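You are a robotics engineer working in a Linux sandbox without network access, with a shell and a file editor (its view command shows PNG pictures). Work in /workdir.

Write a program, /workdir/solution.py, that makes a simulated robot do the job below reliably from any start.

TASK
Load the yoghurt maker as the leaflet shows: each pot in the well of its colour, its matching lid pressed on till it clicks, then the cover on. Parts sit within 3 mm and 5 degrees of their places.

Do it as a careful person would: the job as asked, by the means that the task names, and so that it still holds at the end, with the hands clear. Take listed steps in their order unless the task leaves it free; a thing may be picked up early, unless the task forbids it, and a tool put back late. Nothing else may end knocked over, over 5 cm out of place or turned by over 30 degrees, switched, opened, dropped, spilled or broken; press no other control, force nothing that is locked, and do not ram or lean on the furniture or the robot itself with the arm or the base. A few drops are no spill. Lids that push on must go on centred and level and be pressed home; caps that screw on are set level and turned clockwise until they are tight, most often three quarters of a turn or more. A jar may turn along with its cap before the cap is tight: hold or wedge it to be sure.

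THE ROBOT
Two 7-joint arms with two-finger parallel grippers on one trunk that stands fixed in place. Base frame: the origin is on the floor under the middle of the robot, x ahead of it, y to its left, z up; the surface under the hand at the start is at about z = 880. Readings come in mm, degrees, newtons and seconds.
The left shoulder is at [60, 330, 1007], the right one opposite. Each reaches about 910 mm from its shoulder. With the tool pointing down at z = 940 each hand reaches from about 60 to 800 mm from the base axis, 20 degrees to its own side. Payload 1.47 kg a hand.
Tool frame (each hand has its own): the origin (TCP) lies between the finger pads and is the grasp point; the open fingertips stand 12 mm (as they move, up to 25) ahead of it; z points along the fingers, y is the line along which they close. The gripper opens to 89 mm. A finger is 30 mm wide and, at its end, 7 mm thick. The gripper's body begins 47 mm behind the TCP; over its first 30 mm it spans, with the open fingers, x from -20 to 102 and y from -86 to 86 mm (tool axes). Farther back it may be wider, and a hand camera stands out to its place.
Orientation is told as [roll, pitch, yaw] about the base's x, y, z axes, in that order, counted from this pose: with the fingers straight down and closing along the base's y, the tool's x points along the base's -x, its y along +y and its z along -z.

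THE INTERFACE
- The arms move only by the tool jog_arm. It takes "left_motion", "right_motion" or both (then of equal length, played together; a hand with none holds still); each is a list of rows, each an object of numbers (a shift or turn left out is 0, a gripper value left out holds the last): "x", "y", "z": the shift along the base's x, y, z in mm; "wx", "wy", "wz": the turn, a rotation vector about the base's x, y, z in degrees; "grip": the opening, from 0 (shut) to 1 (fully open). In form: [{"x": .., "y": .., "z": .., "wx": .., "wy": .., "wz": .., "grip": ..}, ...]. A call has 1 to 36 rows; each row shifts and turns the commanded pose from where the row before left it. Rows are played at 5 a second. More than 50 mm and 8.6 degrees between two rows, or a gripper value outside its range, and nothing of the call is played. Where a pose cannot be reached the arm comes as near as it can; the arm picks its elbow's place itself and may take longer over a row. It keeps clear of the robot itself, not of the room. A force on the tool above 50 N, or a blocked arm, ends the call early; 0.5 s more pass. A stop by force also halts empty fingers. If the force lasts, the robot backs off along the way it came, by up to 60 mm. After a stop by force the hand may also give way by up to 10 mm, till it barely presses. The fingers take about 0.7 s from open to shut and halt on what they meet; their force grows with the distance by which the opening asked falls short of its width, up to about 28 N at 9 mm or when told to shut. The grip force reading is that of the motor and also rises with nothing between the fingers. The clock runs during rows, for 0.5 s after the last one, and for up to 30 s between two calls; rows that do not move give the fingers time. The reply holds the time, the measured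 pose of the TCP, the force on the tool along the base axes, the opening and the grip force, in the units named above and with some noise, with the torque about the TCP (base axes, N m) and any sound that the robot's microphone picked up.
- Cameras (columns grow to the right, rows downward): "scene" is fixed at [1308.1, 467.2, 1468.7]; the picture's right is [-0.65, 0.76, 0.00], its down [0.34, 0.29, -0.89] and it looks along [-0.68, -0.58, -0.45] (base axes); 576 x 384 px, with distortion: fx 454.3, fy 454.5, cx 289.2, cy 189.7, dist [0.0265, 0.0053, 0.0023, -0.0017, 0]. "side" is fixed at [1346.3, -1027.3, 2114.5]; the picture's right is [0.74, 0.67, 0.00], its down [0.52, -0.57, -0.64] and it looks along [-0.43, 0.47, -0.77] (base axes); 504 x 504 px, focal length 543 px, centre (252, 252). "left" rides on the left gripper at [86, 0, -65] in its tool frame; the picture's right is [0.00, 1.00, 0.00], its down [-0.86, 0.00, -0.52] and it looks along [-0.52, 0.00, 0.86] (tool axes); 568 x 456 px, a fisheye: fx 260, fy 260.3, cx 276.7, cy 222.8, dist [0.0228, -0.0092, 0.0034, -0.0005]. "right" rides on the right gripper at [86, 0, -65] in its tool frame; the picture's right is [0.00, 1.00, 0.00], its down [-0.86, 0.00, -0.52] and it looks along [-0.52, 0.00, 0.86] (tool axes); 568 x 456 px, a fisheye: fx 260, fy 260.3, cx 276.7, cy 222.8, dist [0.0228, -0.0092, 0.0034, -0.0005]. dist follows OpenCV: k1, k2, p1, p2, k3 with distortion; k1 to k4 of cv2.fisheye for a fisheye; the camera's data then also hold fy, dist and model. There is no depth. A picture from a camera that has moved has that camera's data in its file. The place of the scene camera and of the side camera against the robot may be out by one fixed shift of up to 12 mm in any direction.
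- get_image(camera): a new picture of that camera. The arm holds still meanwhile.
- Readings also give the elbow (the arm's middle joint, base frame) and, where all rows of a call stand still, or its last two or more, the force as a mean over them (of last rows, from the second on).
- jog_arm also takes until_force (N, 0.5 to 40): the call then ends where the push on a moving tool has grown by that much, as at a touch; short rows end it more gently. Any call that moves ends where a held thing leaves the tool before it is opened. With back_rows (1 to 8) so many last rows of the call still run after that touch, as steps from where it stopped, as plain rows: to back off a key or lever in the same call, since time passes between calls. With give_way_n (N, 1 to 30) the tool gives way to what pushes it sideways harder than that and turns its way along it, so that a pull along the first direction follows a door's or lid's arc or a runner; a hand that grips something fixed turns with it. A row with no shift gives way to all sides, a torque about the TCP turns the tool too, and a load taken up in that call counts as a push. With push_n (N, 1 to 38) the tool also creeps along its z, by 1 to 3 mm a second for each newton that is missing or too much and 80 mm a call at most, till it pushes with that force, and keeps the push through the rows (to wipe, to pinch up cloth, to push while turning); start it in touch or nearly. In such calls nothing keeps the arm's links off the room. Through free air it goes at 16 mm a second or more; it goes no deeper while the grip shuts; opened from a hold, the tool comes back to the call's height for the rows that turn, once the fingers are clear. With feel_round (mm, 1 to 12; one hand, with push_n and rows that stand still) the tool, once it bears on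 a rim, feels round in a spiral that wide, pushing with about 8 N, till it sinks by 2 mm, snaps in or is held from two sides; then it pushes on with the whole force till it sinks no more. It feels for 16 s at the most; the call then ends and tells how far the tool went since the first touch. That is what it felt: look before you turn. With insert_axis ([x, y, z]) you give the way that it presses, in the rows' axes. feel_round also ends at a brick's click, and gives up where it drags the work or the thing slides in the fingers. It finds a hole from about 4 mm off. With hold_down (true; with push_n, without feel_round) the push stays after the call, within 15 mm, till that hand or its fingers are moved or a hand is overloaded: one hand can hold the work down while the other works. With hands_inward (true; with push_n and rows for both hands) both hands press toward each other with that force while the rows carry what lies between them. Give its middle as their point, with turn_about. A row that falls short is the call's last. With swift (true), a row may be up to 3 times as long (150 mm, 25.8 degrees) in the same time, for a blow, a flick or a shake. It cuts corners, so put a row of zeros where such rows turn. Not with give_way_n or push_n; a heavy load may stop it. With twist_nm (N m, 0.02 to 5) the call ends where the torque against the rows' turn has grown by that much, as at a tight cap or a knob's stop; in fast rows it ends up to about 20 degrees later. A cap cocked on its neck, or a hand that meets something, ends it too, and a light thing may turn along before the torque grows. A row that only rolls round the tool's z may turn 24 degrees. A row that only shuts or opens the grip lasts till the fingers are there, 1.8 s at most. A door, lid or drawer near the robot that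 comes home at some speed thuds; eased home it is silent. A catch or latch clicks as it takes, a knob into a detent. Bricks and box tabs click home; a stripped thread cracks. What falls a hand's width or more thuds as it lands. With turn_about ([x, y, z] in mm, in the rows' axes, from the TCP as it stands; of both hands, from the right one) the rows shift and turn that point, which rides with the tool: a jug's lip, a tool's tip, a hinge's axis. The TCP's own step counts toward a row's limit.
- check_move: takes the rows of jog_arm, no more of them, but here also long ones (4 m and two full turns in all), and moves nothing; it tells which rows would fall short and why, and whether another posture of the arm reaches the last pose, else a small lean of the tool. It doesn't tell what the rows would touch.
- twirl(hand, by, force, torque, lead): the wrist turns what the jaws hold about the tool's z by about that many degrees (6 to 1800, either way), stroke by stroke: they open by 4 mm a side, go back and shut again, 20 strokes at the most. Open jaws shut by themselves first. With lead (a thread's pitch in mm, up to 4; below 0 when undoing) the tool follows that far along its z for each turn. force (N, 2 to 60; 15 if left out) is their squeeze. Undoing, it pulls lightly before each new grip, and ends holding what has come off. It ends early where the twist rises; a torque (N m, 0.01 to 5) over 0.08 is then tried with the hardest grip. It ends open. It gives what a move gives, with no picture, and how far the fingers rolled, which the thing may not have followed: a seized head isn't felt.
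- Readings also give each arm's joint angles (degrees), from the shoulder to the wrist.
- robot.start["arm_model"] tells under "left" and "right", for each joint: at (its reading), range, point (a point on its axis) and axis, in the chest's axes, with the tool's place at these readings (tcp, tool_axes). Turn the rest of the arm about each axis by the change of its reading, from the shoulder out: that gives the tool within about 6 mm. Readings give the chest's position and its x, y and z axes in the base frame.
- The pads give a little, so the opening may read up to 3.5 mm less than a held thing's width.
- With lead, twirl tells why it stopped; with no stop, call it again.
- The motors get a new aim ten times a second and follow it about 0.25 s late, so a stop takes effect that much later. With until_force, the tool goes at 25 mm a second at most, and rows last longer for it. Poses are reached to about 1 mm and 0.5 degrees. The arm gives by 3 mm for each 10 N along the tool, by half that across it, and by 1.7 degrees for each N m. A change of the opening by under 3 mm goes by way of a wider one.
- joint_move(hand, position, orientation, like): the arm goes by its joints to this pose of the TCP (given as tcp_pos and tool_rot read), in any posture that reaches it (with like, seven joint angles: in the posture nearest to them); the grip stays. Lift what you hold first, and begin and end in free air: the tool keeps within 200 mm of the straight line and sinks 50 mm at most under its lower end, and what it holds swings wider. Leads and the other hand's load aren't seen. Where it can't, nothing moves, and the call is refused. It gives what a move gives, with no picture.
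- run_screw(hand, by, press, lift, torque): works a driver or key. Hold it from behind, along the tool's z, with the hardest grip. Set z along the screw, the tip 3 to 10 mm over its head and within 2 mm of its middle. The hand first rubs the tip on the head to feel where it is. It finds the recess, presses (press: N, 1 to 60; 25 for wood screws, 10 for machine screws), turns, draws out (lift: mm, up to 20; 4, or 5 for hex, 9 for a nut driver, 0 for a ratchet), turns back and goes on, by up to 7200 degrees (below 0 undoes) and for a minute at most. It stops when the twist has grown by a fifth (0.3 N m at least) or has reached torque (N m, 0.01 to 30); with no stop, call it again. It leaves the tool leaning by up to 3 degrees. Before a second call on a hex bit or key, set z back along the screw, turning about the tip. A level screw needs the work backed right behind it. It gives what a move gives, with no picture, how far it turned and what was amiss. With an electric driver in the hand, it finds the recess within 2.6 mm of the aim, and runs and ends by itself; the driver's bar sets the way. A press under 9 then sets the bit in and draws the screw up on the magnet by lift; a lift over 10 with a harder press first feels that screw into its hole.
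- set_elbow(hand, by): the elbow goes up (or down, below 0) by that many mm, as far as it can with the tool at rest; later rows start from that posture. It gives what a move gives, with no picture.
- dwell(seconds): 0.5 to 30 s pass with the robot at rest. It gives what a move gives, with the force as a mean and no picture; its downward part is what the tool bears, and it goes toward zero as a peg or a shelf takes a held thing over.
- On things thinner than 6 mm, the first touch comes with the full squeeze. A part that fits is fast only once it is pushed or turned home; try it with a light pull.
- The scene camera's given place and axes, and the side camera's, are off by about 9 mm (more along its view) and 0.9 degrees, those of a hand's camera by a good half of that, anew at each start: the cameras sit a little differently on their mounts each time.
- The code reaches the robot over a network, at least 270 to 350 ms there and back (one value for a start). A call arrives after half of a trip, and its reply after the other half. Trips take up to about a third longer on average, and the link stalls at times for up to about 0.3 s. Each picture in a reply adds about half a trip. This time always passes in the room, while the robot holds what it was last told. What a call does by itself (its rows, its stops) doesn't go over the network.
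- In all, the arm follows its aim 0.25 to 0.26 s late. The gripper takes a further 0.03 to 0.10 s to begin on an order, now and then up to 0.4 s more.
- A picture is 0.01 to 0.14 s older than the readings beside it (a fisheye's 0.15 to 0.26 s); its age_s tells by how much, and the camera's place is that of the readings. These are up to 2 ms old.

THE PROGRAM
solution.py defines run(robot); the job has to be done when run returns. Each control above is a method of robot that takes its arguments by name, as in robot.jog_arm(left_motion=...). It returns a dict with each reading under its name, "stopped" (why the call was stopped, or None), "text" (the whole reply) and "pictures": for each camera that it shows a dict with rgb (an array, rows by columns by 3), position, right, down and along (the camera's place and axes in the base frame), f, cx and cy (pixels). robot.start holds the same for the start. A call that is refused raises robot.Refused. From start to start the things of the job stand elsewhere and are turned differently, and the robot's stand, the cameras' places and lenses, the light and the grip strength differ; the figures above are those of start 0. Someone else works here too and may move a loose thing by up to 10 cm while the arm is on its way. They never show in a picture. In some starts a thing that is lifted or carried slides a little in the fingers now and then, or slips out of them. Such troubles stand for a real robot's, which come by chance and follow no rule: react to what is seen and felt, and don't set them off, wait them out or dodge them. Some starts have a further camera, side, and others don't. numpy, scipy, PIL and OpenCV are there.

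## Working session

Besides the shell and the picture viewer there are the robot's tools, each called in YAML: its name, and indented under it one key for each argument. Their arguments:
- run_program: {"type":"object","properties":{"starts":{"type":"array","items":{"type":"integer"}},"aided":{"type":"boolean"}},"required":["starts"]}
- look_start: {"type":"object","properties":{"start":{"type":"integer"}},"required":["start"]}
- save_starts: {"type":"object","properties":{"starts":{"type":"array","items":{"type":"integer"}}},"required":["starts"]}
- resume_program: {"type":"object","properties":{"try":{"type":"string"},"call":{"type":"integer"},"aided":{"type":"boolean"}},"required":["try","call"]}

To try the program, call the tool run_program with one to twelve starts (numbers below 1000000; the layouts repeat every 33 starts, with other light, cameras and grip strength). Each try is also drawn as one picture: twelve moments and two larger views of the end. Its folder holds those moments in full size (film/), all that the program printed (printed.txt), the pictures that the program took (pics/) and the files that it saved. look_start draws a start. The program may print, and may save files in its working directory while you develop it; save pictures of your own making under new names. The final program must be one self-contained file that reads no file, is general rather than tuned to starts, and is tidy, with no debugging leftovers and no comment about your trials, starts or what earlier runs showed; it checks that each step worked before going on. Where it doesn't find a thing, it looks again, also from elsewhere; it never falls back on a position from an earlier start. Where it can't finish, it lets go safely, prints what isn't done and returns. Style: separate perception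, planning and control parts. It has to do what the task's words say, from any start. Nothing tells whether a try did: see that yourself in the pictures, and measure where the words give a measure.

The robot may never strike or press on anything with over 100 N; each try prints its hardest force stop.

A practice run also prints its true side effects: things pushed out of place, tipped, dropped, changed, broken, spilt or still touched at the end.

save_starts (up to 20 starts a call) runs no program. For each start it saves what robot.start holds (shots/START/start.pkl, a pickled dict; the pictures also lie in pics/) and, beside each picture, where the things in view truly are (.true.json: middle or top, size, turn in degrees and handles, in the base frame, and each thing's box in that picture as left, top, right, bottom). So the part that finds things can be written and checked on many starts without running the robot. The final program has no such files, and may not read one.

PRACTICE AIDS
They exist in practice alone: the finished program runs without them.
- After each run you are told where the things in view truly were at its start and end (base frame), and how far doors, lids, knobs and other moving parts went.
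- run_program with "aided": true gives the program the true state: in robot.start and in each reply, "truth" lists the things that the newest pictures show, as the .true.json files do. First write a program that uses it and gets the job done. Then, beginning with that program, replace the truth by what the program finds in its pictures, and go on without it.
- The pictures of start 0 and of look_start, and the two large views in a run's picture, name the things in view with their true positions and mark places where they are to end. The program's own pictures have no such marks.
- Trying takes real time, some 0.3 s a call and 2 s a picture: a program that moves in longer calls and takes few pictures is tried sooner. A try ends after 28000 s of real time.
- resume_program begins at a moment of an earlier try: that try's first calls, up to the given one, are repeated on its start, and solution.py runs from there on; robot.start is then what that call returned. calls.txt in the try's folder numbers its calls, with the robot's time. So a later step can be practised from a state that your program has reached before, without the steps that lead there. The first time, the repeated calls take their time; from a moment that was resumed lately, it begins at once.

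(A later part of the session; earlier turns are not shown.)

```bash
cd /workdir; cat src/p3_plan.py
```

```text
# ======================================================================================
# Planning
# ======================================================================================

FINGER_PLAY = 11.0  # the fingers open this much wider than a part
HOVER = 12.0        # the fingertips stop this far over a part for a last look


def tool_rotation(yaw, lean=(0.0, 0.0)):
    """Fingers down, leant by a rotation vector in the hand's own level axes, then turned by yaw."""
    return turn(UP * yaw) @ turn([lean[0], lean[1], 0.0]) @ FINGERS_DOWN


def yaw_and_lean(rot):
    upright = rot @ FINGERS_DOWN
    tilt = tilt_to(upright[:, 2])
    spin = tilt.T @ upright
    return bearing(spin[:, 0]), (turn_vector(tilt) @ spin)[:2]


@dataclass
class Shoulder:
    """What one arm can reach. Swing is the wrist's roll, counted from its end stop."""
    pos: np.ndarray

    SPAN, WRIST_BACK, WRIST_ASIDE = 648.8, 247.0, 76.0

    @property
    def side(self):
        return -np.sign(self.pos[1])

    def swing(self, pose):
        return (self.side * (bearing(pose.pos - self.pos) - yaw_and_lean(pose.rot)[0]) + 30.0) % 360.0 - 30.0

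    def yaw_for(self, point, swing):
        return bearing(point - self.pos) - self.side * swing

    def tool_at(self, point, swing, lean=(0.0, 0.0)):
        point = np.asarray(point, float)
        return Pose(point, tool_rotation(self.yaw_for(point, swing), lean))

    def station(self, distance, inward, z, swing):
        """A pose at some level distance from the shoulder, at an angle toward the robot's middle."""
        return self.tool_at(self.pos + distance * heading(self.side * inward), swing).at_height(z)

    def slack(self, pos, axis):
        """How much farther the arm could stretch with the tool at these places, pointing these ways."""
        arm = pos - self.WRIST_BACK * axis - self.pos
        along = (arm * axis).sum(-1)
        aside = np.linalg.norm(arm - along[..., None] * axis, axis=-1)
        return self.SPAN - np.hypot(along, aside - self.WRIST_ASIDE)

    def drawn_in(self, point, distance):
        """The point, brought to within a level distance of the shoulder."""
        offset = (point - self.pos) * [1, 1, 0]
        return point - offset * max(0.0, 1.0 - distance / np.linalg.norm(offset))

    def route(self, start, end, step, turn_step=8.0):
        """Poses along a straight line, turning the way round that avoids the wrist's end stop."""
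        ends = [np.r_[pose.pos, self.yaw_for(pose.pos, self.swing(pose)), yaw_and_lean(pose.rot)[1]]
                for pose in (start, end)]
        change = ends[1] - ends[0]
        turning = abs(change[3]) + np.linalg.norm(change[4:])
        count = int(np.ceil(max(np.linalg.norm(change[:3]) / step, turning / turn_step, 1.0)))
        return [Pose(v[:3], tool_rotation(v[3], v[4:])) for v in np.linspace(*ends, count + 1)[1:]]


def gripper_points(gap, lead):
    """Points on the outside of the fingers, links, body and camera, in the tool frame."""
    fingers = [(x, side * (gap / 2 + share * (7.0 + 0.43 * back)), lead - back)
               for back in (0, 7, 14, 22, 30, 38, 48, 60) for x in (-15, -7, 0, 7, 15)
               for side in (-1, 1) for share in (0.0, 1.0) if share or abs(x) == 15]
    links = [(x, y, -47) for x in (-20, 20) for y in (-86, -65, -40, 0, 40, 65, 86)]
    body = [(x, y, -77) for x in (-40, 40) for y in (-50, 0, 50)]
    camera = [(x, y, -47) for x in (50, 70, 87, 104) for y in (-20, 0, 20)]
    return np.array(fingers + links + body + camera, float)


def part_points(kind):
    """Points on the underside of a part, in its own frame."""
    count = int(kind.radius / 2)
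    return np.concatenate([share * kind.radius * heading(np.arange(count) * 360.0 / count) for share in (0.6, 1.0)])


@dataclass
class Hold:
    """How the tool sits on a part, but for a turn about the part's axis."""
    kind: Kind
    tool: Pose

    PINCH = 6.0  # the part's axis crosses the pads this far behind the fingertips

    @classmethod
    def planned(cls, kind, pitch):
        rot = tool_rotation(0.0, (0.0, pitch))
        height = kind.tip_height - cls.PINCH * rot[2, 2] + 15.0 * abs(rot[0, 2])
        return cls(kind, Pose(UP * height - (fingertip_lead(kind.grip_width) - cls.PINCH) * rot[:, 2], rot))

    @classmethod
    def seen(cls, kind, part, tool):
        tool = part.inverse() * tool
        return cls(kind, spun(-yaw_and_lean(tool.rot)[0]) * tool)

    def tool_on(self, part, yaw):
        return part * spun(yaw) * self.tool

    def part_in(self, tool):
        part = tool * self.tool.inverse()
        return Pose(part.pos, tilt_to(part.axis))

    def points(self, loaded):
        """The open gripper, with the part if loaded, in the tool frame."""
        hand = gripper_points(self.kind.grip_width + FINGER_PLAY, fingertip_lead(self.kind.grip_width))
        return np.concatenate([hand, self.tool.inverse().apply(part_points(self.kind))]) if loaded else hand


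@dataclass
class Room:
    """What is in the way. Beyond the fence, which runs round the job's things, nothing is known."""
    columns: list
    bench: float
    cruise: float
    fence: np.ndarray

    def gaps(self, points):
        """How far each point is beside each column, and above it."""
        x, y, radius, _, top = np.array([astuple(column) for column in self.columns]).T
        return np.hypot(points[..., :1] - x, points[..., 1:2] - y) - radius, points[..., 2:] - top

    def clearance(self, points):
        beside, above = self.gaps(points)
        return np.maximum(beside, above).min((-1, -2))

    def lift_to_pass(self, points, margin=10.0, berth=12.0):
        """How far these points must rise to pass over all that is near."""
        beside, above = self.gaps(points)
        over_things = np.where(beside < berth, margin - above, -np.inf).max((-1, -2))
        return np.maximum(over_things, self.cruise - points[..., 2].min(-1))

    def trespass(self, points):
        return (points[..., :2] @ self.fence[:, :2].T + self.fence[:, 2]).max((-1, -2))


def transit(shoulder, start, end, points, room, step):
    """Poses from start to end that rise just as far as needed to clear all things."""
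    level = [start] + shoulder.route(start, end, step)
    heights = np.array([pose.pos[2] for pose in level])
    needed = heights + room.lift_to_pass(np.array([pose.apply(points) for pose in level]))
    heights = np.maximum(heights, ndimage.maximum_filter1d(needed, 3))
    for first in range(len(level)):
        for last in range(first + 2, len(level)):
            span = slice(first, last + 1)
            heights[span] = np.maximum(heights[span], np.linspace(heights[first], heights[last], last - first + 1))
    return [pose.at_height(z) for pose, z in zip(level, heights)]


@dataclass
class Stance:
    """How the hand stands at a part: its yaw, and how far over the part it waits."""
    cost: float
    yaw: float
    rise: float

    def tool(self, hold, part, height):
        return hold.tool_on(part, self.yaw).shifted(part.axis * height)

    def hover(self, hold, part):
        return self.tool(hold, part, self.rise)


def best_stance(shoulder, hold, part, room, barred=()):
    """The stance that leaves the gripper most room and reach; barred are yaws that have failed."""
    swings = np.arange(25.0, 261.0, 3.0)
    yaws = shoulder.yaw_for(part.pos, swings)
    tools = [hold.tool_on(part, yaw) for yaw in yaws]
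    hand, load = (np.array([tool.apply(points) for tool in tools]) for points in (hold.points(False), hold.points(True)))
    clearance = room.clearance(hand)
    rise = np.maximum(room.lift_to_pass(load), HOVER + hold.kind.height - hold.kind.tip_height)
    slack = shoulder.slack(np.array([tool.pos for tool in tools]) + rise[:, None] * part.axis,
                           np.array([tool.axis for tool in tools]))
    cost = (4.0 * np.maximum(1.0 - clearance / 10.0, 0) ** 2 + 4.0 * np.maximum(1.0 - slack / 25.0, 0) ** 2
            + np.maximum(room.trespass(hand) / 45.0, 0) ** 2 + np.maximum(40.0 - swings, 0) / 40.0 + swings / 400.0)
    lowest = hand[..., 2].min(-1)
    cost[(clearance < 1.0) | (slack < 3.0) | (lowest < min(room.bench + 1.5, lowest.max() - 1.0))] = np.inf
    for yaw in barred:
        cost += 3.0 * np.cos(np.radians(yaws - yaw)) ** 4
    best = int(np.argmin(cost))
    return Stance(float(cost[best]), float(yaws[best]), float(rise[best]))


@dataclass
class Move:
    """A way for one arm to take a part to its place, or to a spot on the bench to be taken anew."""
    cost: float
    hand: str
    hold: Hold
    stance: Stance
    spot: Pose = None


def cheapest(moves):
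    return min(moves, key=lambda move: move.cost)


class Planner:
    """Chooses the order of the parts, and the arm and the grasp for each."""

    EASY = 3.0  # a move that costs no more than this needs no second thought

    def __init__(self, scene, shoulders):
        self.scene, self.shoulders = scene, shoulders
        self.failed_yaws = {part: [] for part in scene.parts}
        self.fence_posts = np.array([shoulder.pos[:2] for shoulder in shoulders.values()])

    def steps(self):
        """The parts of each step of the leaflet; within a step, the far wells come first."""
        def reach(part):
            return level_distance(self.scene.goal(part).pos, self.shoulders["right"].pos)

        parts = sorted(self.scene.parts, key=reach, reverse=True)
        return [[part for part in parts if part.kind is kind and part.colour in group]
                for kind in (POT, LID) for group in LEAFLET_GROUPS] + [[self.scene.cover]]

    def next_move(self, parts):
        """The first of the parts that can be gripped where it is, with its move; or None."""
        moves = ((part, self.choose(part)) for part in parts if part.pose)
        return next(((part, move) for part, move in moves if move.cost < np.inf), None)

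    def room(self, without=()):
        """Travel is higher than any loose pot or lid, wherever someone may have put it."""
        scene, ring = self.scene, heading(np.arange(0.0, 360.0, 30.0))[:, :2]
        hull = ConvexHull(np.concatenate([self.fence_posts] + [(c.x, c.y) + c.radius * ring for c in scene.columns()]))
        self.fence_posts = hull.points[hull.vertices]
        tops = [part.pose.pos[2] + part.kind.height for part in scene.parts
                if part.pose and not part.placed and part.kind is not COVER and part not in without]
        return Room(scene.columns(without), scene.bench, max(tops + [scene.bench + 35.0]) + 10.0, hull.equations)

    def free_spot(self, room):
        """The place in the hand-over area with most bare bench round it, or None."""
        beside, _ = room.gaps(self.scene.spots)
        space = np.minimum(np.minimum(self.scene.bare_reach + 30.0, beside.min(-1)), 110.0)
        best = np.argmax(space - 0.02 * np.linalg.norm(self.scene.spots - self.scene.spots.mean(0), axis=1))
        return Pose(self.scene.spots[best].astype(float)) if space[best] > 65.0 else None

    def choose(self, part):
        """Straight to its place if that is easy, or else by way of a spot where either hand grips it well."""
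        room, goal, barred = self.room(without=[part]), self.scene.goal(part), self.failed_yaws[part]

        def best_move(start, end, lean_cost, barred_yaws):
            return cheapest(self._move(hand, part.kind, start, end, room, lean_cost, barred_yaws) for hand in self.shoulders)

        direct = best_move(part.pose, goal, 1.0, barred)
        spot = self.free_spot(room) if direct.cost > self.EASY and part.kind is not COVER else None
        if spot is None:
            return direct
        first = best_move(part.pose, spot, 0.3, barred)
        return cheapest([direct, replace(first, spot=spot, cost=first.cost + best_move(spot, goal, 1.0, ()).cost + 1.0)])

    def _move(self, hand, kind, start, goal, room, lean_cost, barred):
        shoulder, moves = self.shoulders[hand], []
        for pitch in sorted(np.arange(-32.0, 33.0, 4.0), key=abs):
            cost = lean_cost * (pitch / 10.0) ** 2
            if moves and cost > cheapest(moves).cost:
                break
            hold = Hold.planned(kind, pitch)
            stance = best_stance(shoulder, hold, start, room, barred)
            if stance.cost < np.inf:
                cost += best_stance(shoulder, hold, goal, room).cost
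            moves.append(Move(cost + stance.cost, hand, hold, stance))
        return cheapest(moves)
```

```bash
cd /workdir; cat src/p2_things.py
```

```text
def well_colours(views, maker):
    """Each colour's well, as an offset in the maker's frame; None if the rings do not tell."""
    ring = (RING_RADIUS + WELL_RADIUS) / 2 * heading(np.arange(0.0, 360.0, 10.0)) + UP * DECK_HEIGHT
    seen = [np.concatenate([view.colours_at(maker.apply(ring + well), UP) for view in views]) for well in WELL_OFFSETS]
    mismatch = np.array([[colour_mismatch(samples, colour) for samples in seen] for colour in COLOURS])
    rows, cols = linear_sum_assignment(mismatch)
    if mismatch[rows, cols].max() > WORST_COLOUR:
        return None
    return {COLOURS[row]: WELL_OFFSETS[col] for row, col in zip(rows, cols)}


# ---- pots, lids and the cover

@dataclass(frozen=True, eq=False)
class Kind:
    """A sort of part. Heights count from its foot."""
    name: str
    bulk: tuple        # (radius, height) of the cylinders that it fills, the widest first, the tallest last
    grip_width: float
    tip_height: float  # where the fingertips end when it is gripped
    seat: float        # the foot's height over the bench when it is in place
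    entry: float       # how far above its seat its way gets narrow
    perches: tuple     # the heights over the bench at which it may come to rest if it falls on the maker
    steepest: float    # the most that it may be tilted after a fall and still be set right
    good_fit: float    # this share of its outline shows at a true fit only
    outline: Outline
    paint: Outline     # where its colour shows

    @property
    def radius(self):
        return self.bulk[0][0]

    @property
    def height(self):
        return self.bulk[-1][1]


POT = Kind(name="pot", bulk=((28.2, 72.0),), grip_width=56.0, tip_height=34.0,
           seat=WELL_FLOOR_HEIGHT, entry=20.0, perches=(WELL_FLOOR_HEIGHT, 34.0, DECK_HEIGHT), steepest=90.0, good_fit=0.8,
           outline=round_outline((67.0, 22.5, ALL), (52.0, 28.2, NEAR), (30.0, 28.2, NEAR)),
           paint=round_outline(*[(z, 28.2, NEAR) for z in (35.0, 39.0, 43.0, 47.0)]))
LID = Kind(name="lid", bulk=((29.1, 16.3),), grip_width=58.0, tip_height=3.0,
           seat=WELL_FLOOR_HEIGHT + LID_SEAT, entry=11.0, perches=(DECK_HEIGHT, 88.0, 98.0), steepest=45.0, good_fit=0.8,
           outline=round_outline((16.3, 27.5, ALL), (0.0, 29.1, NEAR)),
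           paint=round_outline((16.3, 20.0, ALL), (5.0, 29.1, NEAR), (10.0, 29.1, NEAR)))
COVER = Kind(name="cover", bulk=((105.5, 70.5), (17.0, 94.4)), grip_width=34.0, tip_height=74.0,
             seat=DECK_HEIGHT, entry=57.0, perches=(DECK_HEIGHT, 72.0, 101.0), steepest=30.0, good_fit=0.65,
             outline=round_outline((67.0, 105.5, FAR), (0.0, 105.5, NEAR), (0.0, 102.3, FAR),
                                   (94.4, 15.0, ALL), (70.5, 15.8, NEAR)),
             paint=round_outline((94.4, 8.0, ALL)))


def tipped(pose, dx, dy, dz, about_x, about_y, pivot):
    """A pose shifted, and tipped about its own x and y round a point at some height on its axis."""
    rot = tilt_to(pose.rot @ turn([about_x, about_y, 0.0])[:, 2])
    return Pose(pose.pos + [dx, dy, dz] + pivot * (pose.axis - rot[:, 2]), rot)


def fit_part(kind, views, guess, blockers=(), height_spread=4.0, tilt_spread=5.0, windows=(5, 3, 2, 1.5)):
    def model(v):
        pose = tipped(guess, *v, 0.7 * kind.height)
        return [(view, pose) for view in views]
    spread = (6.0, 6.0, height_spread, tilt_spread, tilt_spread)
    values, quality = fit_outline(kind.outline, model, spread, windows, blockers)
    return model(values)[0][1], quality


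def fit_resting(kind, views, guess, blockers, bench):
    """A fit in several views; a part that nearly stands flat on the bench or the board is taken to do so."""
    pose, quality = fit_part(kind, views, guess, blockers)
    level = bench + BOARD_THICKNESS * (pose.pos[2] > bench + BOARD_THICKNESS / 2)
    if tilt_of(pose.axis) > 5.5 or pose.pos[2] > level + 5.0:
        return pose, quality
    flat = Pose(pose.at_height(level).pos)
    return fit_part(kind, views, flat, blockers, height_spread=0.001, tilt_spread=0.001, windows=(3, 2, 1.5))


def best_fit(kind, views, guesses, blockers=(), **spreads):
    """The best fit from guesses in order of likelihood; after the first few, a good fit ends the search."""
    def merit(fit):
        return fit[1] - 0.3 * np.linalg.norm(fit[0].axis - guesses[0].axis)

    fits = []
    for guess in guesses:
        fits.append(fit_part(kind, views, guess, blockers, **spreads))
        if len(fits) >= 7 and max(fits, key=merit)[1] > kind.good_fit:
            break
    return max(fits, key=merit)


def search_parts(kind, views, box, levels, count):
    """The places where an outline shows best, standing on one of the levels."""
    maps = (EdgeMap(view, widened(box, kind.radius + 50), levels[0] + 0.7 * kind.height) for view in views)
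    grid = Grid(box, 3.0)
    scores = match_all(maps, kind.outline.thinned(60), grid, levels)
    found = []
    for score, x, y in peaks(scores.max(0), grid, count, 20):
        level = scores[:, np.searchsorted(grid.y, y), np.searchsorted(grid.x, x)].argmax()
        found.append((score, Pose(np.array([x, y, levels[level]]))))
    return found


def attitudes(kind):
    """Poses at all tilts up to the steepest, some 15 degrees apart, with the foot's edge on the level 0."""
    for tilt in np.arange(0.0, kind.steepest + 1.0, 15.0):
        sway = np.sin(np.radians(tilt))
        for way in np.linspace(0.0, 360.0, max(round(24 * sway), 1), endpoint=False):
            yield Pose(UP * kind.radius * sway, turn(tilt * heading(way)))


def search_askew(part, views, box, levels):
    """The poses in which a part shows best within a small box, resting on one of the levels."""
    kind, grid, found = part.kind, Grid(box, 4.0), []
    wide = widened(box, kind.radius + kind.height + 30.0)
    maps = [EdgeMap(view, wide, levels[0] + 0.7 * kind.height, 2.5, part.colour) for view in views]
    for attitude in attitudes(kind):
        for z, score in zip(levels, match_all(maps, kind.outline.thinned(40).posed(attitude), grid, levels)):
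            found += [(peak, attitude.shifted([x, y, z])) for peak, x, y in peaks(score, grid, 4, 20)]
    return found


def nearest_views(views, box, z, count):
    """The views that show most of a box from nearby."""
    points = Grid(box, 20.0).points(z).reshape(-1, 3)
    return sorted(views, key=lambda v: -(v.shows(points) / ((v.camera.pos - points) ** 2).sum(-1)).sum())[:count]


def colour_of(kind, views, pose, blockers=()):
    points, normals = pose.apply(kind.paint.points), kind.paint.normals @ pose.rot.T
    return np.concatenate([view.colours_at(points, normals, blockers, kind.paint.arcs) for view in views])


def bare_bench(views, bench):
    """Points of the hand-over area, and how far the plain bench reaches round each."""
    grid = Grid(widened(HANDOVER_AREA, 80), 2.0)
    points, slopes = grid.points(bench), []
    for view in views:
        flat = np.log(cv2.GaussianBlur(view.sample(view.smooth, view.project(points)), (0, 0), 1.5) + 20)
        slope = np.sqrt(sum(cv2.Sobel(flat, cv2.CV_32F, *order, scale=1 / 8) ** 2 for order in ((1, 0), (0, 1))).sum(-1))
        slopes.append(np.ma.masked_array(slope, ~view.shows(points)))
    patches, _ = ndimage.label(np.ma.median(np.ma.stack(slopes), axis=0).filled(1.0) < 0.075)
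    bare = patches == np.bincount(patches[patches > 0], minlength=2)[1:].argmax() + 1
    inner = np.s_[40:-40:5, 40:-40:5]
    return points[inner].reshape(-1, 3), grid.step * ndimage.distance_transform_edt(bare)[inner].ravel()


@dataclass(eq=False)
class Part:
    kind: Kind
    colour: str = ""
    pose: Pose = None
    clicked: bool = False
    placed: bool = False

    def __str__(self):
        return f"{self.colour} {self.kind.name}".strip()

    def columns(self):
        tilt, columns = np.radians(tilt_of(self.pose.axis)), []
        for radius, height in self.kind.bulk:
            x, y, z = self.pose.apply(UP * height / 2)
            up = height / 2 * abs(np.cos(tilt)) + radius * np.sin(tilt)
            out = min(radius + height / 2 * np.sin(tilt), np.hypot(radius, height / 2))
            columns.append(Column(x, y, out, z - up, z + up))
        return columns


def is_at(pose, goal):
    return np.linalg.norm(pose.pos - goal.pos) < 3.0 and tilt_of(pose.axis) < 3.0


class Scene:
    """What is known of the maker and the parts."""

    def __init__(self, maker, wells):
        self.maker, self.wells = maker, wells
        self.cover = Part(COVER)
        self.parts = [Part(kind, colour) for kind in (POT, LID) for colour in COLOURS] + [self.cover]
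        self.spots = self.bare_reach = None

    @property
    def bench(self):
        return float(self.maker.pos[2])

    def goal(self, part):
        return Pose(self.maker.apply(self.wells.get(part.colour, 0.0) + UP * part.kind.seat))

    def part_columns(self, without=()):
        return [column for part in self.parts if part.pose and part not in without for column in part.columns()]

    def columns(self, without=()):
        maker = Column(*self.maker.pos[:2], MAKER_RADIUS + 2.0, self.bench, self.bench + RIM_HEIGHT)
        return [maker] + self.part_columns(without)

    def missing(self, kind=None):
        return [part for part in self.parts if part.pose is None and kind in (None, part.kind)]

    def set_maker(self, maker):
        self.maker = maker
        for part in self.parts:
            if part.placed:
                part.pose = self.goal(part)

    def track_maker(self, views):
        """Refit the maker near its last place; False if it does not show there. The cover is clear."""
        maker, quality = fit_maker(views, self.maker, self.part_columns(without=[self.cover]))
        if quality > FAIR_FIT:
            self.set_maker(maker.at_height(self.bench))
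        return quality > FAIR_FIT

    def find_maker(self, views):
        """Track the maker, or else search for it and take the turn nearest to its last one."""
        if self.track_maker(views):
            return True
        found = search_maker(views, box_round(self.maker.pos, 150), self.bench)
        if found is None:
            return False
        spin = (bearing(found.rot[:, 0]) - bearing(self.maker.rot[:, 0]) + 30.0) % 60.0 - 30.0
        self.set_maker(moved_on_bench(self.maker, *(found.pos - self.maker.pos)[:2], spin))
        return self.track_maker(views)

    def find_parts(self, views):
        """Find the loose parts: where they last were, or else anywhere. Pots come first, for they hide lids."""
        for kind in (POT, LID, COVER):
            loose = [part for part in self.parts if part.kind is kind and not part.placed]
            for part in loose:
                part.pose = part.pose and self._confirm(part, views, part.pose)
            if self.missing(kind):
                self._assign(self.missing(kind), self._on_bench(kind, views))
        self.spots, self.bare_reach = bare_bench(views, self.bench)

    def find_strays(self, views):
        """Look on the maker for missing parts; one that has fallen right into its place may stay."""
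        for part in self.missing():
            self._assign([part], self._fallen(part, views))
            if part.pose and is_at(part.pose, self.goal(part)):
                part.placed = part.clicked or part.kind is not LID

    def _confirm(self, part, views, guess):
        blockers = self.columns(without=[part] + self.under(part))
        pose, quality = fit_resting(part.kind, views, guess, blockers, self.bench)
        mismatch = colour_mismatch(colour_of(part.kind, views, pose, blockers), part.colour)
        return pose if quality > FAIR_FIT and mismatch < WORST_COLOUR else None

    def _on_bench(self, kind, views):
        """Likely parts of a kind on the bench or the board, as (evidence, pose, colour)."""
        columns, found = self.columns(), []
        for score, guess in search_parts(kind, views, WORK_AREA, [self.bench, self.bench + BOARD_THICKNESS], 24):
            free = all(level_distance(guess.pos, (c.x, c.y)) > 0.75 * (c.radius + kind.radius) for c in columns)
            if free and score > 0.12 and len(found) < len(self.missing(kind)) + 3:
                pose, quality = fit_resting(kind, views, guess, columns, self.bench)
                if quality > FAIR_FIT:
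                    found.append((score * quality, pose, colour_of(kind, views, pose, columns)))
        return found

    def _fallen(self, part, views):
        """The same for a part that may lie askew, or on the maker."""
        kind, blockers, guesses, found = part.kind, self.columns(without=self.under(part)), [], []
        places = [(box, [BOARD_THICKNESS / 2]) for box in tiles(WORK_AREA, 220.0)]
        places += [(box, kind.perches) for box in tiles(box_round(self.maker.pos, 140), 140.0)]
        for box, levels in places:
            near = nearest_views(views, box, self.bench + levels[0], 7)
            guesses += search_askew(part, near, box, self.bench + np.array(levels))
        for _, guess in sorted(guesses, key=lambda guess: -guess[0])[:1500]:
            middle = guess.apply(UP * kind.height / 2)
            if len(found) >= 60 or any(column.contains(middle) for column in blockers):
                continue
            near = nearest_views(views, box_round(middle, 20), middle[2], 10)
            samples = colour_of(kind, near, guess, blockers)
            if len(samples) > 150 and np.median(colour_misses(samples[None], part.colour)) < 1.6:
                pose, quality = fit_part(kind, near, guess, blockers, height_spread=8.0, tilt_spread=10.0)
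                found.append((quality, pose, colour_of(kind, near, pose, blockers)))
        return [fit for fit in found if fit[0] > FAIR_FIT + 0.05]

    @staticmethod
    def _assign(parts, candidates):
        cost = np.zeros((len(parts), len(candidates)))
        for row, part in enumerate(parts):
            for col, (evidence, _, samples) in enumerate(candidates):
                cost[row, col] = min(colour_mismatch(samples, part.colour) - WORST_COLOUR, 0.0) * evidence
        for row, col in zip(*linear_sum_assignment(cost)):
            if cost[row, col] < 0.0:
                parts[row].pose = candidates[col][1]

    def sight(self, part, view, expected):
        """The part's pose, if it shows near where it is expected; one view cannot tell its height anew."""
        blockers = self.columns(without=[part] + self.under(part))
        guesses = [expected] + [expected.shifted(5.0 * way) for way in heading(np.arange(0.0, 360.0, 60.0))]
        tilt_spread = 0.1 + 0.15 * tilt_of(expected.axis)
        pose, quality = best_fit(part.kind, [view], guesses, blockers, height_spread=0.3, tilt_spread=tilt_spread)
        mismatch = colour_mismatch(colour_of(part.kind, [view], pose, blockers), part.colour)
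        least = WEAK_FIT if level_distance(pose.pos, expected.pos) < 3.0 else FAIR_FIT
        return pose if quality > least and mismatch < WORST_COLOUR else None

    def under(self, part):
        """The parts that this one comes to sit on or round."""
        if part.kind is COVER:
            return [other for other in self.parts if other.placed]
        return [other for other in self.parts if other.placed and other.colour == part.colour]


def sight_in_hand(kind, view, expected):
    """A held part's pose, allowing for a slide or a swing between the pads."""
    ahead, hinge, _ = view.tool.rot.T
    slips = sorted(product(np.arange(-9.0, kind.height - kind.tip_height, 3.0), (0, 4, -4), (0, 8, -8, 16, -16)),
                   key=lambda slip: abs(slip[0]) + 3.0 * abs(slip[1]) + 1.5 * abs(slip[2]))
    guesses = [tipped(expected, *(ahead * aside - expected.axis * down), *(hinge @ expected.rot * swing)[:2],
                      kind.tip_height + 8.0) for down, aside, swing in slips]
    pose, quality = best_fit(kind, [view], guesses, tilt_spread=1.5, windows=(7, 4, 2, 1.5))
    return pose if quality > FAIR_FIT else None
```

```bash
cd /workdir; cat src/p4_move.py src/p5_job.py
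```

```text
# ======================================================================================
# Control
# ======================================================================================

class Trouble(Exception):
    """A step did not come out as planned; it is worth looking again and trying anew."""


class Arm:
    """One arm with its gripper and camera. aim is the pose that the arm was last told."""

    MOST_ROWS = 36
    FREE_STEP, CARRY_STEP, LIFT_STEP, GUARDED_STEP, GENTLE_STEP = 40.0, 28.0, 15.0, 5.0, 2.0  # mm a row

    def __init__(self, robot, name):
        self.robot, self.name, self.reading = robot, name, robot.start
        chest = Pose(np.array(robot.start["chest position"]), np.array(robot.start["chest axes"]).T)
        self.shoulder = Shoulder(chest.apply(robot.start["arm_model"][name]["point"][1]))
        self.mount, self.reading_error = np.zeros(6), np.zeros(3)
        self.aim = self.pose
        self.hold = None
        self.clicked = False

    def read(self, what):
        return np.array(self.reading[f"{self.name}_{what}"], float)

    @property
    def pose(self):
        rot = Rotation.from_euler("xyz", self.read("tool_rot"), degrees=True).as_matrix()
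        return Pose(self.read("tcp_pos") - self.reading_error, rot @ FINGERS_DOWN)

    @property
    def gap(self):
        return float(self.read("finger_gap"))

    @property
    def load(self):
        """The pose of the held part."""
        return self.hold.part_in(self.pose)

    def call(self, control, **arguments):
        try:
            return control(**arguments)
        except self.robot.Refused as refusal:
            raise Trouble(f"the robot refused a call ({refusal})") from refusal

    def look(self):
        """Take a picture; its camera's place also brings the readings into line with the pictures."""
        view = View(self.call(self.robot.get_image, camera=self.name)["pictures"][self.name], self.gap, self.mount)
        error = 0.5 * (self.pose.pos - view.tool.pos)
        self.reading_error, self.aim = self.reading_error + error, self.aim.shifted(-error)
        return view

    def jog(self, rows, **options):
        self.reading = self.call(self.robot.jog_arm, **{f"{self.name}_motion": rows}, **options)
        self.clicked |= "snap" in str(self.reading.get("heard"))
        if self.hold and (self.gap < 0.6 * self.hold.kind.grip_width or self.read("gripper_force") < 7.0):
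            self.aim, self.hold = self.pose, None
            raise Trouble("it slipped out of the fingers")

    def raise_elbow(self):
        """An elbow that has drifted aside would drive the first joint into its stop on a long move.

        So would raising it from far round the back; that waits till the hand is nearer.
        """
        _, forward, aside = self.read("joint angles")[:3]
        if abs(aside) > 20.0 and (forward > 0.0 or abs(aside) < 65.0):
            self.reading = self.call(self.robot.set_elbow, hand=self.name, by=200.0)
            self.aim = self.pose

    def move(self, *targets, step=FREE_STEP, gap=None, **options):
        """Go through the targets on straight lines; False if the arm was stopped or fell short."""
        if level_distance(self.aim.pos, targets[-1].pos) > 80.0:
            self.raise_elbow()
        path = [self.aim]
        for target in targets:
            path += self.shoulder.route(path[-1], target, step)
        path.append(path[-1])
        grip = {} if gap is None else {"grip": min(gap / FULL_OPENING, 1.0)}
        for first in range(0, len(path) - 1, self.MOST_ROWS):
            poses = path[first:first + self.MOST_ROWS + 1]
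            shifts = [np.r_[b.pos - a.pos, turn_vector(b.rot @ a.rot.T)].tolist() for a, b in zip(poses, poses[1:])]
            self.jog([dict(zip(("x", "y", "z", "wx", "wy", "wz"), shift), **grip) for shift in shifts], **options)
            if self.reading["stopped"] or not self.pose.is_near(poses[-1], 6.0, 3.0):
                self.aim = self.pose
                return False
            self.aim = poses[-1]
        return True

    def travel(self, target, room, gap=None):
        """Go to a pose over all that is in the way."""
        points = self.hold.points(True) if self.hold else gripper_points(FULL_OPENING, fingertip_lead(0.0))
        step = self.CARRY_STEP if self.hold else self.FREE_STEP
        for _ in range(2):
            first, *rest = transit(self.shoulder, self.aim, target, points, room, step)
            corners = [] if first.is_near(self.aim, 1.0, 1.0) else [first, first]
            corners += rest + ([] if rest[-1].is_near(target, 0.01, 1.0) else [rest[-1], target])
            if self.move(*corners, step=step, gap=gap):
                return
        raise Trouble(f"the {self.name} arm did not get where it was sent")

    def glide(self, targets, force, step=GUARDED_STEP):
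        """Go slowly to each target, making up for the miss at the one before; False on a touch."""
        for target in targets:
            if not self.move(target, step=step, until_force=force):
                return False
            self.aim = self.pose
        return True

    def feel_in(self, force):
        """Feel round for the opening that the held part has just missed, and push it in."""
        self.jog([{"z": 0.0}] * 2, push_n=force, feel_round=4.0, insert_axis=[0.0, 0.0, -1.0])
        self.aim = self.pose

    def grip(self, hold):
        """Shut the fingers; False if they do not end on a part of this kind."""
        self.jog([{"grip": 0.0}])
        if abs(self.gap - hold.kind.grip_width) > 4.0:
            self.jog([{"grip": (hold.kind.grip_width + FINGER_PLAY) / FULL_OPENING}])
            return False
        self.hold = hold
        return True

    def release(self):
        width, self.hold = self.hold.kind.grip_width, None
        self.jog([{"grip": (width + FINGER_PLAY) / FULL_OPENING}])

    def put_down(self, floor):
        """Lower the held part till it touches, let go, and come back up."""
        start = self.aim
        self.glide([start.raised(floor - 10.0 - self.load.pos[2])], 4.0, 3.0)
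        self.release()
        self.move(start, step=self.LIFT_STEP)

    def unwind(self):
        """Roll a wrist that stands near its far end stop back into its working range."""
        rows = int((self.read("joint angles")[6] - 90.0) / 8.0)
        if rows > 0:
            self.jog([{"wz": 8.0 * float(self.shoulder.side)}] * rows)
            self.aim = self.pose


# ======================================================================================
# The job
# ======================================================================================

class GiveUp(Exception):
    """The job cannot be finished."""


class Job:
    PARKING = (295.0, -18.0, 1170.0, 40.0)  # distance from the shoulder, inward angle, height, swing
    STATIONS = ((470.0, -8.0), (500.0, 12.0), (550.0, 30.0), (400.0, 38.0))  # distance, inward angle
    TOURS = ((1140.0, 30.0), (1100.0, 65.0), (1150.0, 100.0))  # height, swing
    CLOSE_LOOKS = {"right": (540.0, ((180, 30, 0), (210, 110, 20), (210, 110, -20), (180, 200, 0))),
                   "left": (570.0, ((220, 30, 0), (220, 100, 0)))}  # farthest distance; height, swing, lean
    MOST_TRIES = 20  # moves for one step of the leaflet

    def __init__(self, robot):
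        self.arms = {name: Arm(robot, name) for name in ("left", "right")}
        self.scene = self.planner = None

    def run(self):
        self.get_bearings()
        for parts in self.planner.steps():
            self.do_step(parts)

    def wind_up(self):
        """Get both hands empty and clear, and tell what is not done."""
        for arm in self.arms.values():
            with suppress(Trouble):
                if arm.hold:
                    arm.put_down(self.scene.bench)
                self.park(arm)
        undone = [str(part) for part in self.scene.parts if not part.placed] if self.scene else ["every part"]
        print(f"Not in place: {', '.join(undone)}." if undone else "The yoghurt maker is loaded and covered.")

    # ---- keeping the arms out of each other's way

    def park(self, arm):
        parking = arm.shoulder.station(*self.PARKING)
        if arm.aim.is_near(parking, 10.0, 5.0):
            return
        if self.planner:
            arm.travel(parking, self.planner.room(), gap=FULL_OPENING)
        else:
            arm.move(parking, gap=FULL_OPENING)

    def use(self, hand):
        for arm in self.arms.values():
            if arm.name != hand:
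                self.park(arm)
        return self.arms[hand]

    # ---- looking round

    def tour(self, hand, height, swing):
        """Pictures of one side of the bench from above."""
        arm = self.use(hand)
        self.park(arm)
        views = [arm.look()]
        for distance, inward in self.STATIONS:
            arm.move(arm.shoulder.station(distance, inward, height, swing))
            views.append(arm.look())
        return views

    def circle_maker(self, hand, maker):
        """Pictures of the maker with the hand turned and leant in several ways."""
        arm, (distance, stances), views = self.use(hand), self.CLOSE_LOOKS[hand], []
        over = arm.shoulder.drawn_in(maker.pos, distance)
        for height, swing, lean in stances:
            pose = arm.shoulder.tool_at(over + UP * height, swing, (0.0, lean))
            arm.move(pose.shifted((DECK_HEIGHT - height) * pose.axis * [1, 1, 0]))
            views.append(arm.look())
        return views

    def calibrate_on_maker(self, tour):
        """Find the maker and how both hand cameras are mounted; the scene and the views, or None."""
        left, right = self.arms["left"], self.arms["right"]
        right_views = self.tour("right", *tour)
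        maker = search_maker(right_views, MAKER_AREA, BENCH_GUESS)
        if maker is None:
            return None
        close = self.circle_maker("right", maker)
        right.mount, maker, quality = calibrate(close + right_views, maker, (15.0, 15.0, 3.0, 3.0))
        wells = well_colours([view.mounted(right.mount) for view in close], maker)
        if quality < SURE_FIT or wells is None:
            return None
        left_views = self.tour("left", *tour) + self.circle_maker("left", maker)
        left.mount, _, quality = calibrate(left_views[-4:], maker, (0.01,) * 4)
        if quality < SURE_FIT:
            return None
        return Scene(maker, wells), [View(view.picture, view.gap, arm.mount)
                                     for arm, views in ((right, right_views), (left, left_views)) for view in views]

    def get_bearings(self):
        for arm in self.arms.values():
            arm.unwind()
        found = next(filter(None, map(self.calibrate_on_maker, self.TOURS)), None)
        if found is None:
            raise GiveUp("the yoghurt maker was not found")
        self.scene, views = found
        self.planner = Planner(self.scene, {name: arm.shoulder for name, arm in self.arms.items()})
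        self.scene.find_parts(views)

    def survey(self):
        """Find the maker and the loose parts anew, looking from elsewhere while any is missing."""
        views = []
        for tour in self.TOURS:
            views += self.tour("left", *tour) + self.tour("right", *tour)
            if self.scene.find_maker(views):
                self.scene.find_parts(views)
                if not self.scene.missing():
                    return
        self.scene.find_strays(views)

    # ---- moving the parts

    def do_step(self, parts):
        """Bring the parts of one step of the leaflet to their places."""
        in_doubt, stuck = bool(self.scene.missing()), 0
        for _ in range(self.MOST_TRIES):
            if in_doubt:
                self.survey()
            left_to_do = [part for part in parts if not part.placed]
            if not left_to_do:
                return
            choice = self.planner.next_move(left_to_do)
            stuck = 0 if choice else stuck + 1
            if stuck > 2:
                raise GiveUp(f"the {left_to_do[0]} is lost or cannot be gripped where it is")
            in_doubt = not (choice and self.attempt(*choice))
        raise GiveUp("too many moves went wrong")

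    def attempt(self, part, move):
        """Make one move, which ends with the hand empty; False if it went wrong."""
        arm, origin = self.use(move.hand), part.pose
        try:
            if self.pick(arm, part, move):
                self.check_hold(arm, part)
                if move.spot:
                    self.set_down(arm, part, move.spot)
                else:
                    self.place(arm, part)
            return True
        except Trouble as trouble:
            print(f"{part}: {trouble}; looking again")
        if arm.hold:
            self.put_back(arm, part, origin)
        part.pose = None
        return False

    def pick(self, arm, part, move):
        """Grip and lift a part; False if a last look shows that it needs a new plan."""
        kind, hold, stance, expected = part.kind, move.hold, move.stance, part.pose
        arm.travel(stance.hover(hold, expected), self.planner.room(), gap=kind.grip_width + FINGER_PLAY)
        part.pose = self.scene.sight(part, arm.look(), expected)
        if part.pose is None:
            raise Trouble("it is not where it was")
        if level_distance(part.pose.pos, expected.pos) > 5.0:
            return False
        way_in = [stance.tool(hold, part.pose, height) for height in (kind.height - kind.tip_height + 3.0, 0.0)]
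        gripped = arm.glide(way_in, 5.0) and arm.grip(hold)
        arm.move(stance.hover(hold, part.pose), step=arm.LIFT_STEP)
        if not gripped:
            self.planner.failed_yaws[part].append(stance.yaw)
            raise Trouble("the fingers did not get round it")
        return True

    def check_hold(self, arm, part):
        """See how the part sits in the hand now."""
        view = arm.look()
        seen = sight_in_hand(part.kind, view, arm.hold.part_in(view.tool))
        if seen is None:
            raise Trouble("it does not show in the hand")
        arm.hold = Hold.seen(part.kind, seen, view.tool)
        part.pose = arm.load
        return view

    def hover_over(self, arm, part, goal):
        """Carry the held part over a goal, which may move with the maker, allowing for a slide on the way."""
        for _ in range(4):
            room, expected = self.planner.room(without=[part]), goal()
            stance = best_stance(arm.shoulder, arm.hold, expected, room)
            if stance.cost == np.inf:
                raise Trouble("there is no room for the hand")
            arm.travel(stance.hover(arm.hold, expected), room)
            view = self.check_hold(arm, part)
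            if level_distance(expected.pos, self.scene.maker.pos) < MAKER_RADIUS and not self.scene.track_maker([view]):
                raise Trouble("the maker is not where it was")
            if stance.hover(arm.hold, goal()).is_near(arm.pose, 7.0, 5.0):
                break
        return stance

    def put_back(self, arm, part, origin):
        with suppress(Trouble):
            self.hover_over(arm, part, lambda: origin)
        with suppress(Trouble):
            if arm.hold:
                arm.put_down(self.scene.bench)

    def let_go(self, arm, part, stance, goal):
        """Open, rise, and see where the part has come to stand."""
        arm.release()
        arm.move(arm.aim.raised(stance.rise), step=arm.LIFT_STEP)
        part.pose = self.scene.sight(part, arm.look(), goal)
        if part.pose is None:
            raise Trouble("it does not show where it was let go")

    def set_down(self, arm, part, spot):
        """Stand the held part on a free spot."""
        stance = self.hover_over(arm, part, lambda: spot)
        if arm.glide([stance.tool(arm.hold, spot, 5.0)], 5.0):
            arm.glide([stance.tool(arm.hold, spot, -8.0)], 4.0, arm.GENTLE_STEP)
        if arm.load.pos[2] > spot.pos[2] + BOARD_THICKNESS + 4.0:
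            arm.move(stance.hover(arm.hold, spot), step=arm.LIFT_STEP)
            raise Trouble("it does not go down on the bench")
        self.let_go(arm, part, stance, spot)

    def place(self, arm, part):
        """Put the held part in its place, and check that it sits there."""
        for feel in (False, True, True):
            stance = self.hover_over(arm, part, lambda: self.scene.goal(part))
            goal = self.scene.goal(part)
            if self.seat(arm, part, stance, goal, feel):
                break
            arm.move(arm.aim.at_height(stance.hover(arm.hold, goal).pos[2]), step=arm.LIFT_STEP)
        else:
            raise Trouble("it does not go down into its place")
        self.let_go(arm, part, stance, goal)
        if level_distance(part.pose.pos, goal.pos) > 3.5:
            raise Trouble("it sits off its place")
        part.pose, part.placed = goal, True

    def seat(self, arm, part, stance, goal, feel):
        """Lower the held part into its place; True when it is all the way down. A lid is pressed till it clicks."""
        def at(height):
            return stance.tool(arm.hold, goal, height)

        def short():
            return arm.load.pos[2] - goal.pos[2]

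        entry, arm.clicked = part.kind.entry, False
        if arm.glide([at(entry + 9.0), at(entry + 2.0)], 5.0):
            arm.glide([at(-12.0)], 7.0, 3.0)
        if feel and 3.0 < short() < entry + 4.0 and not arm.clicked:
            arm.feel_in(10.0)
        if part.kind is not LID:
            return short() < (8.0 if part.kind is POT else 3.0)
        if arm.clicked or short() < 5.0:
            for force in (14.0, 24.0):
                arm.glide([arm.aim.raised(-20.0)], force, arm.GENTLE_STEP)
                if arm.clicked:
                    break
        return arm.clicked


def run(robot):
    job = Job(robot)
    try:
        job.run()
    except (GiveUp, Trouble) as reason:
        print(f"Stopped: {reason}.")
    job.wind_up()
```

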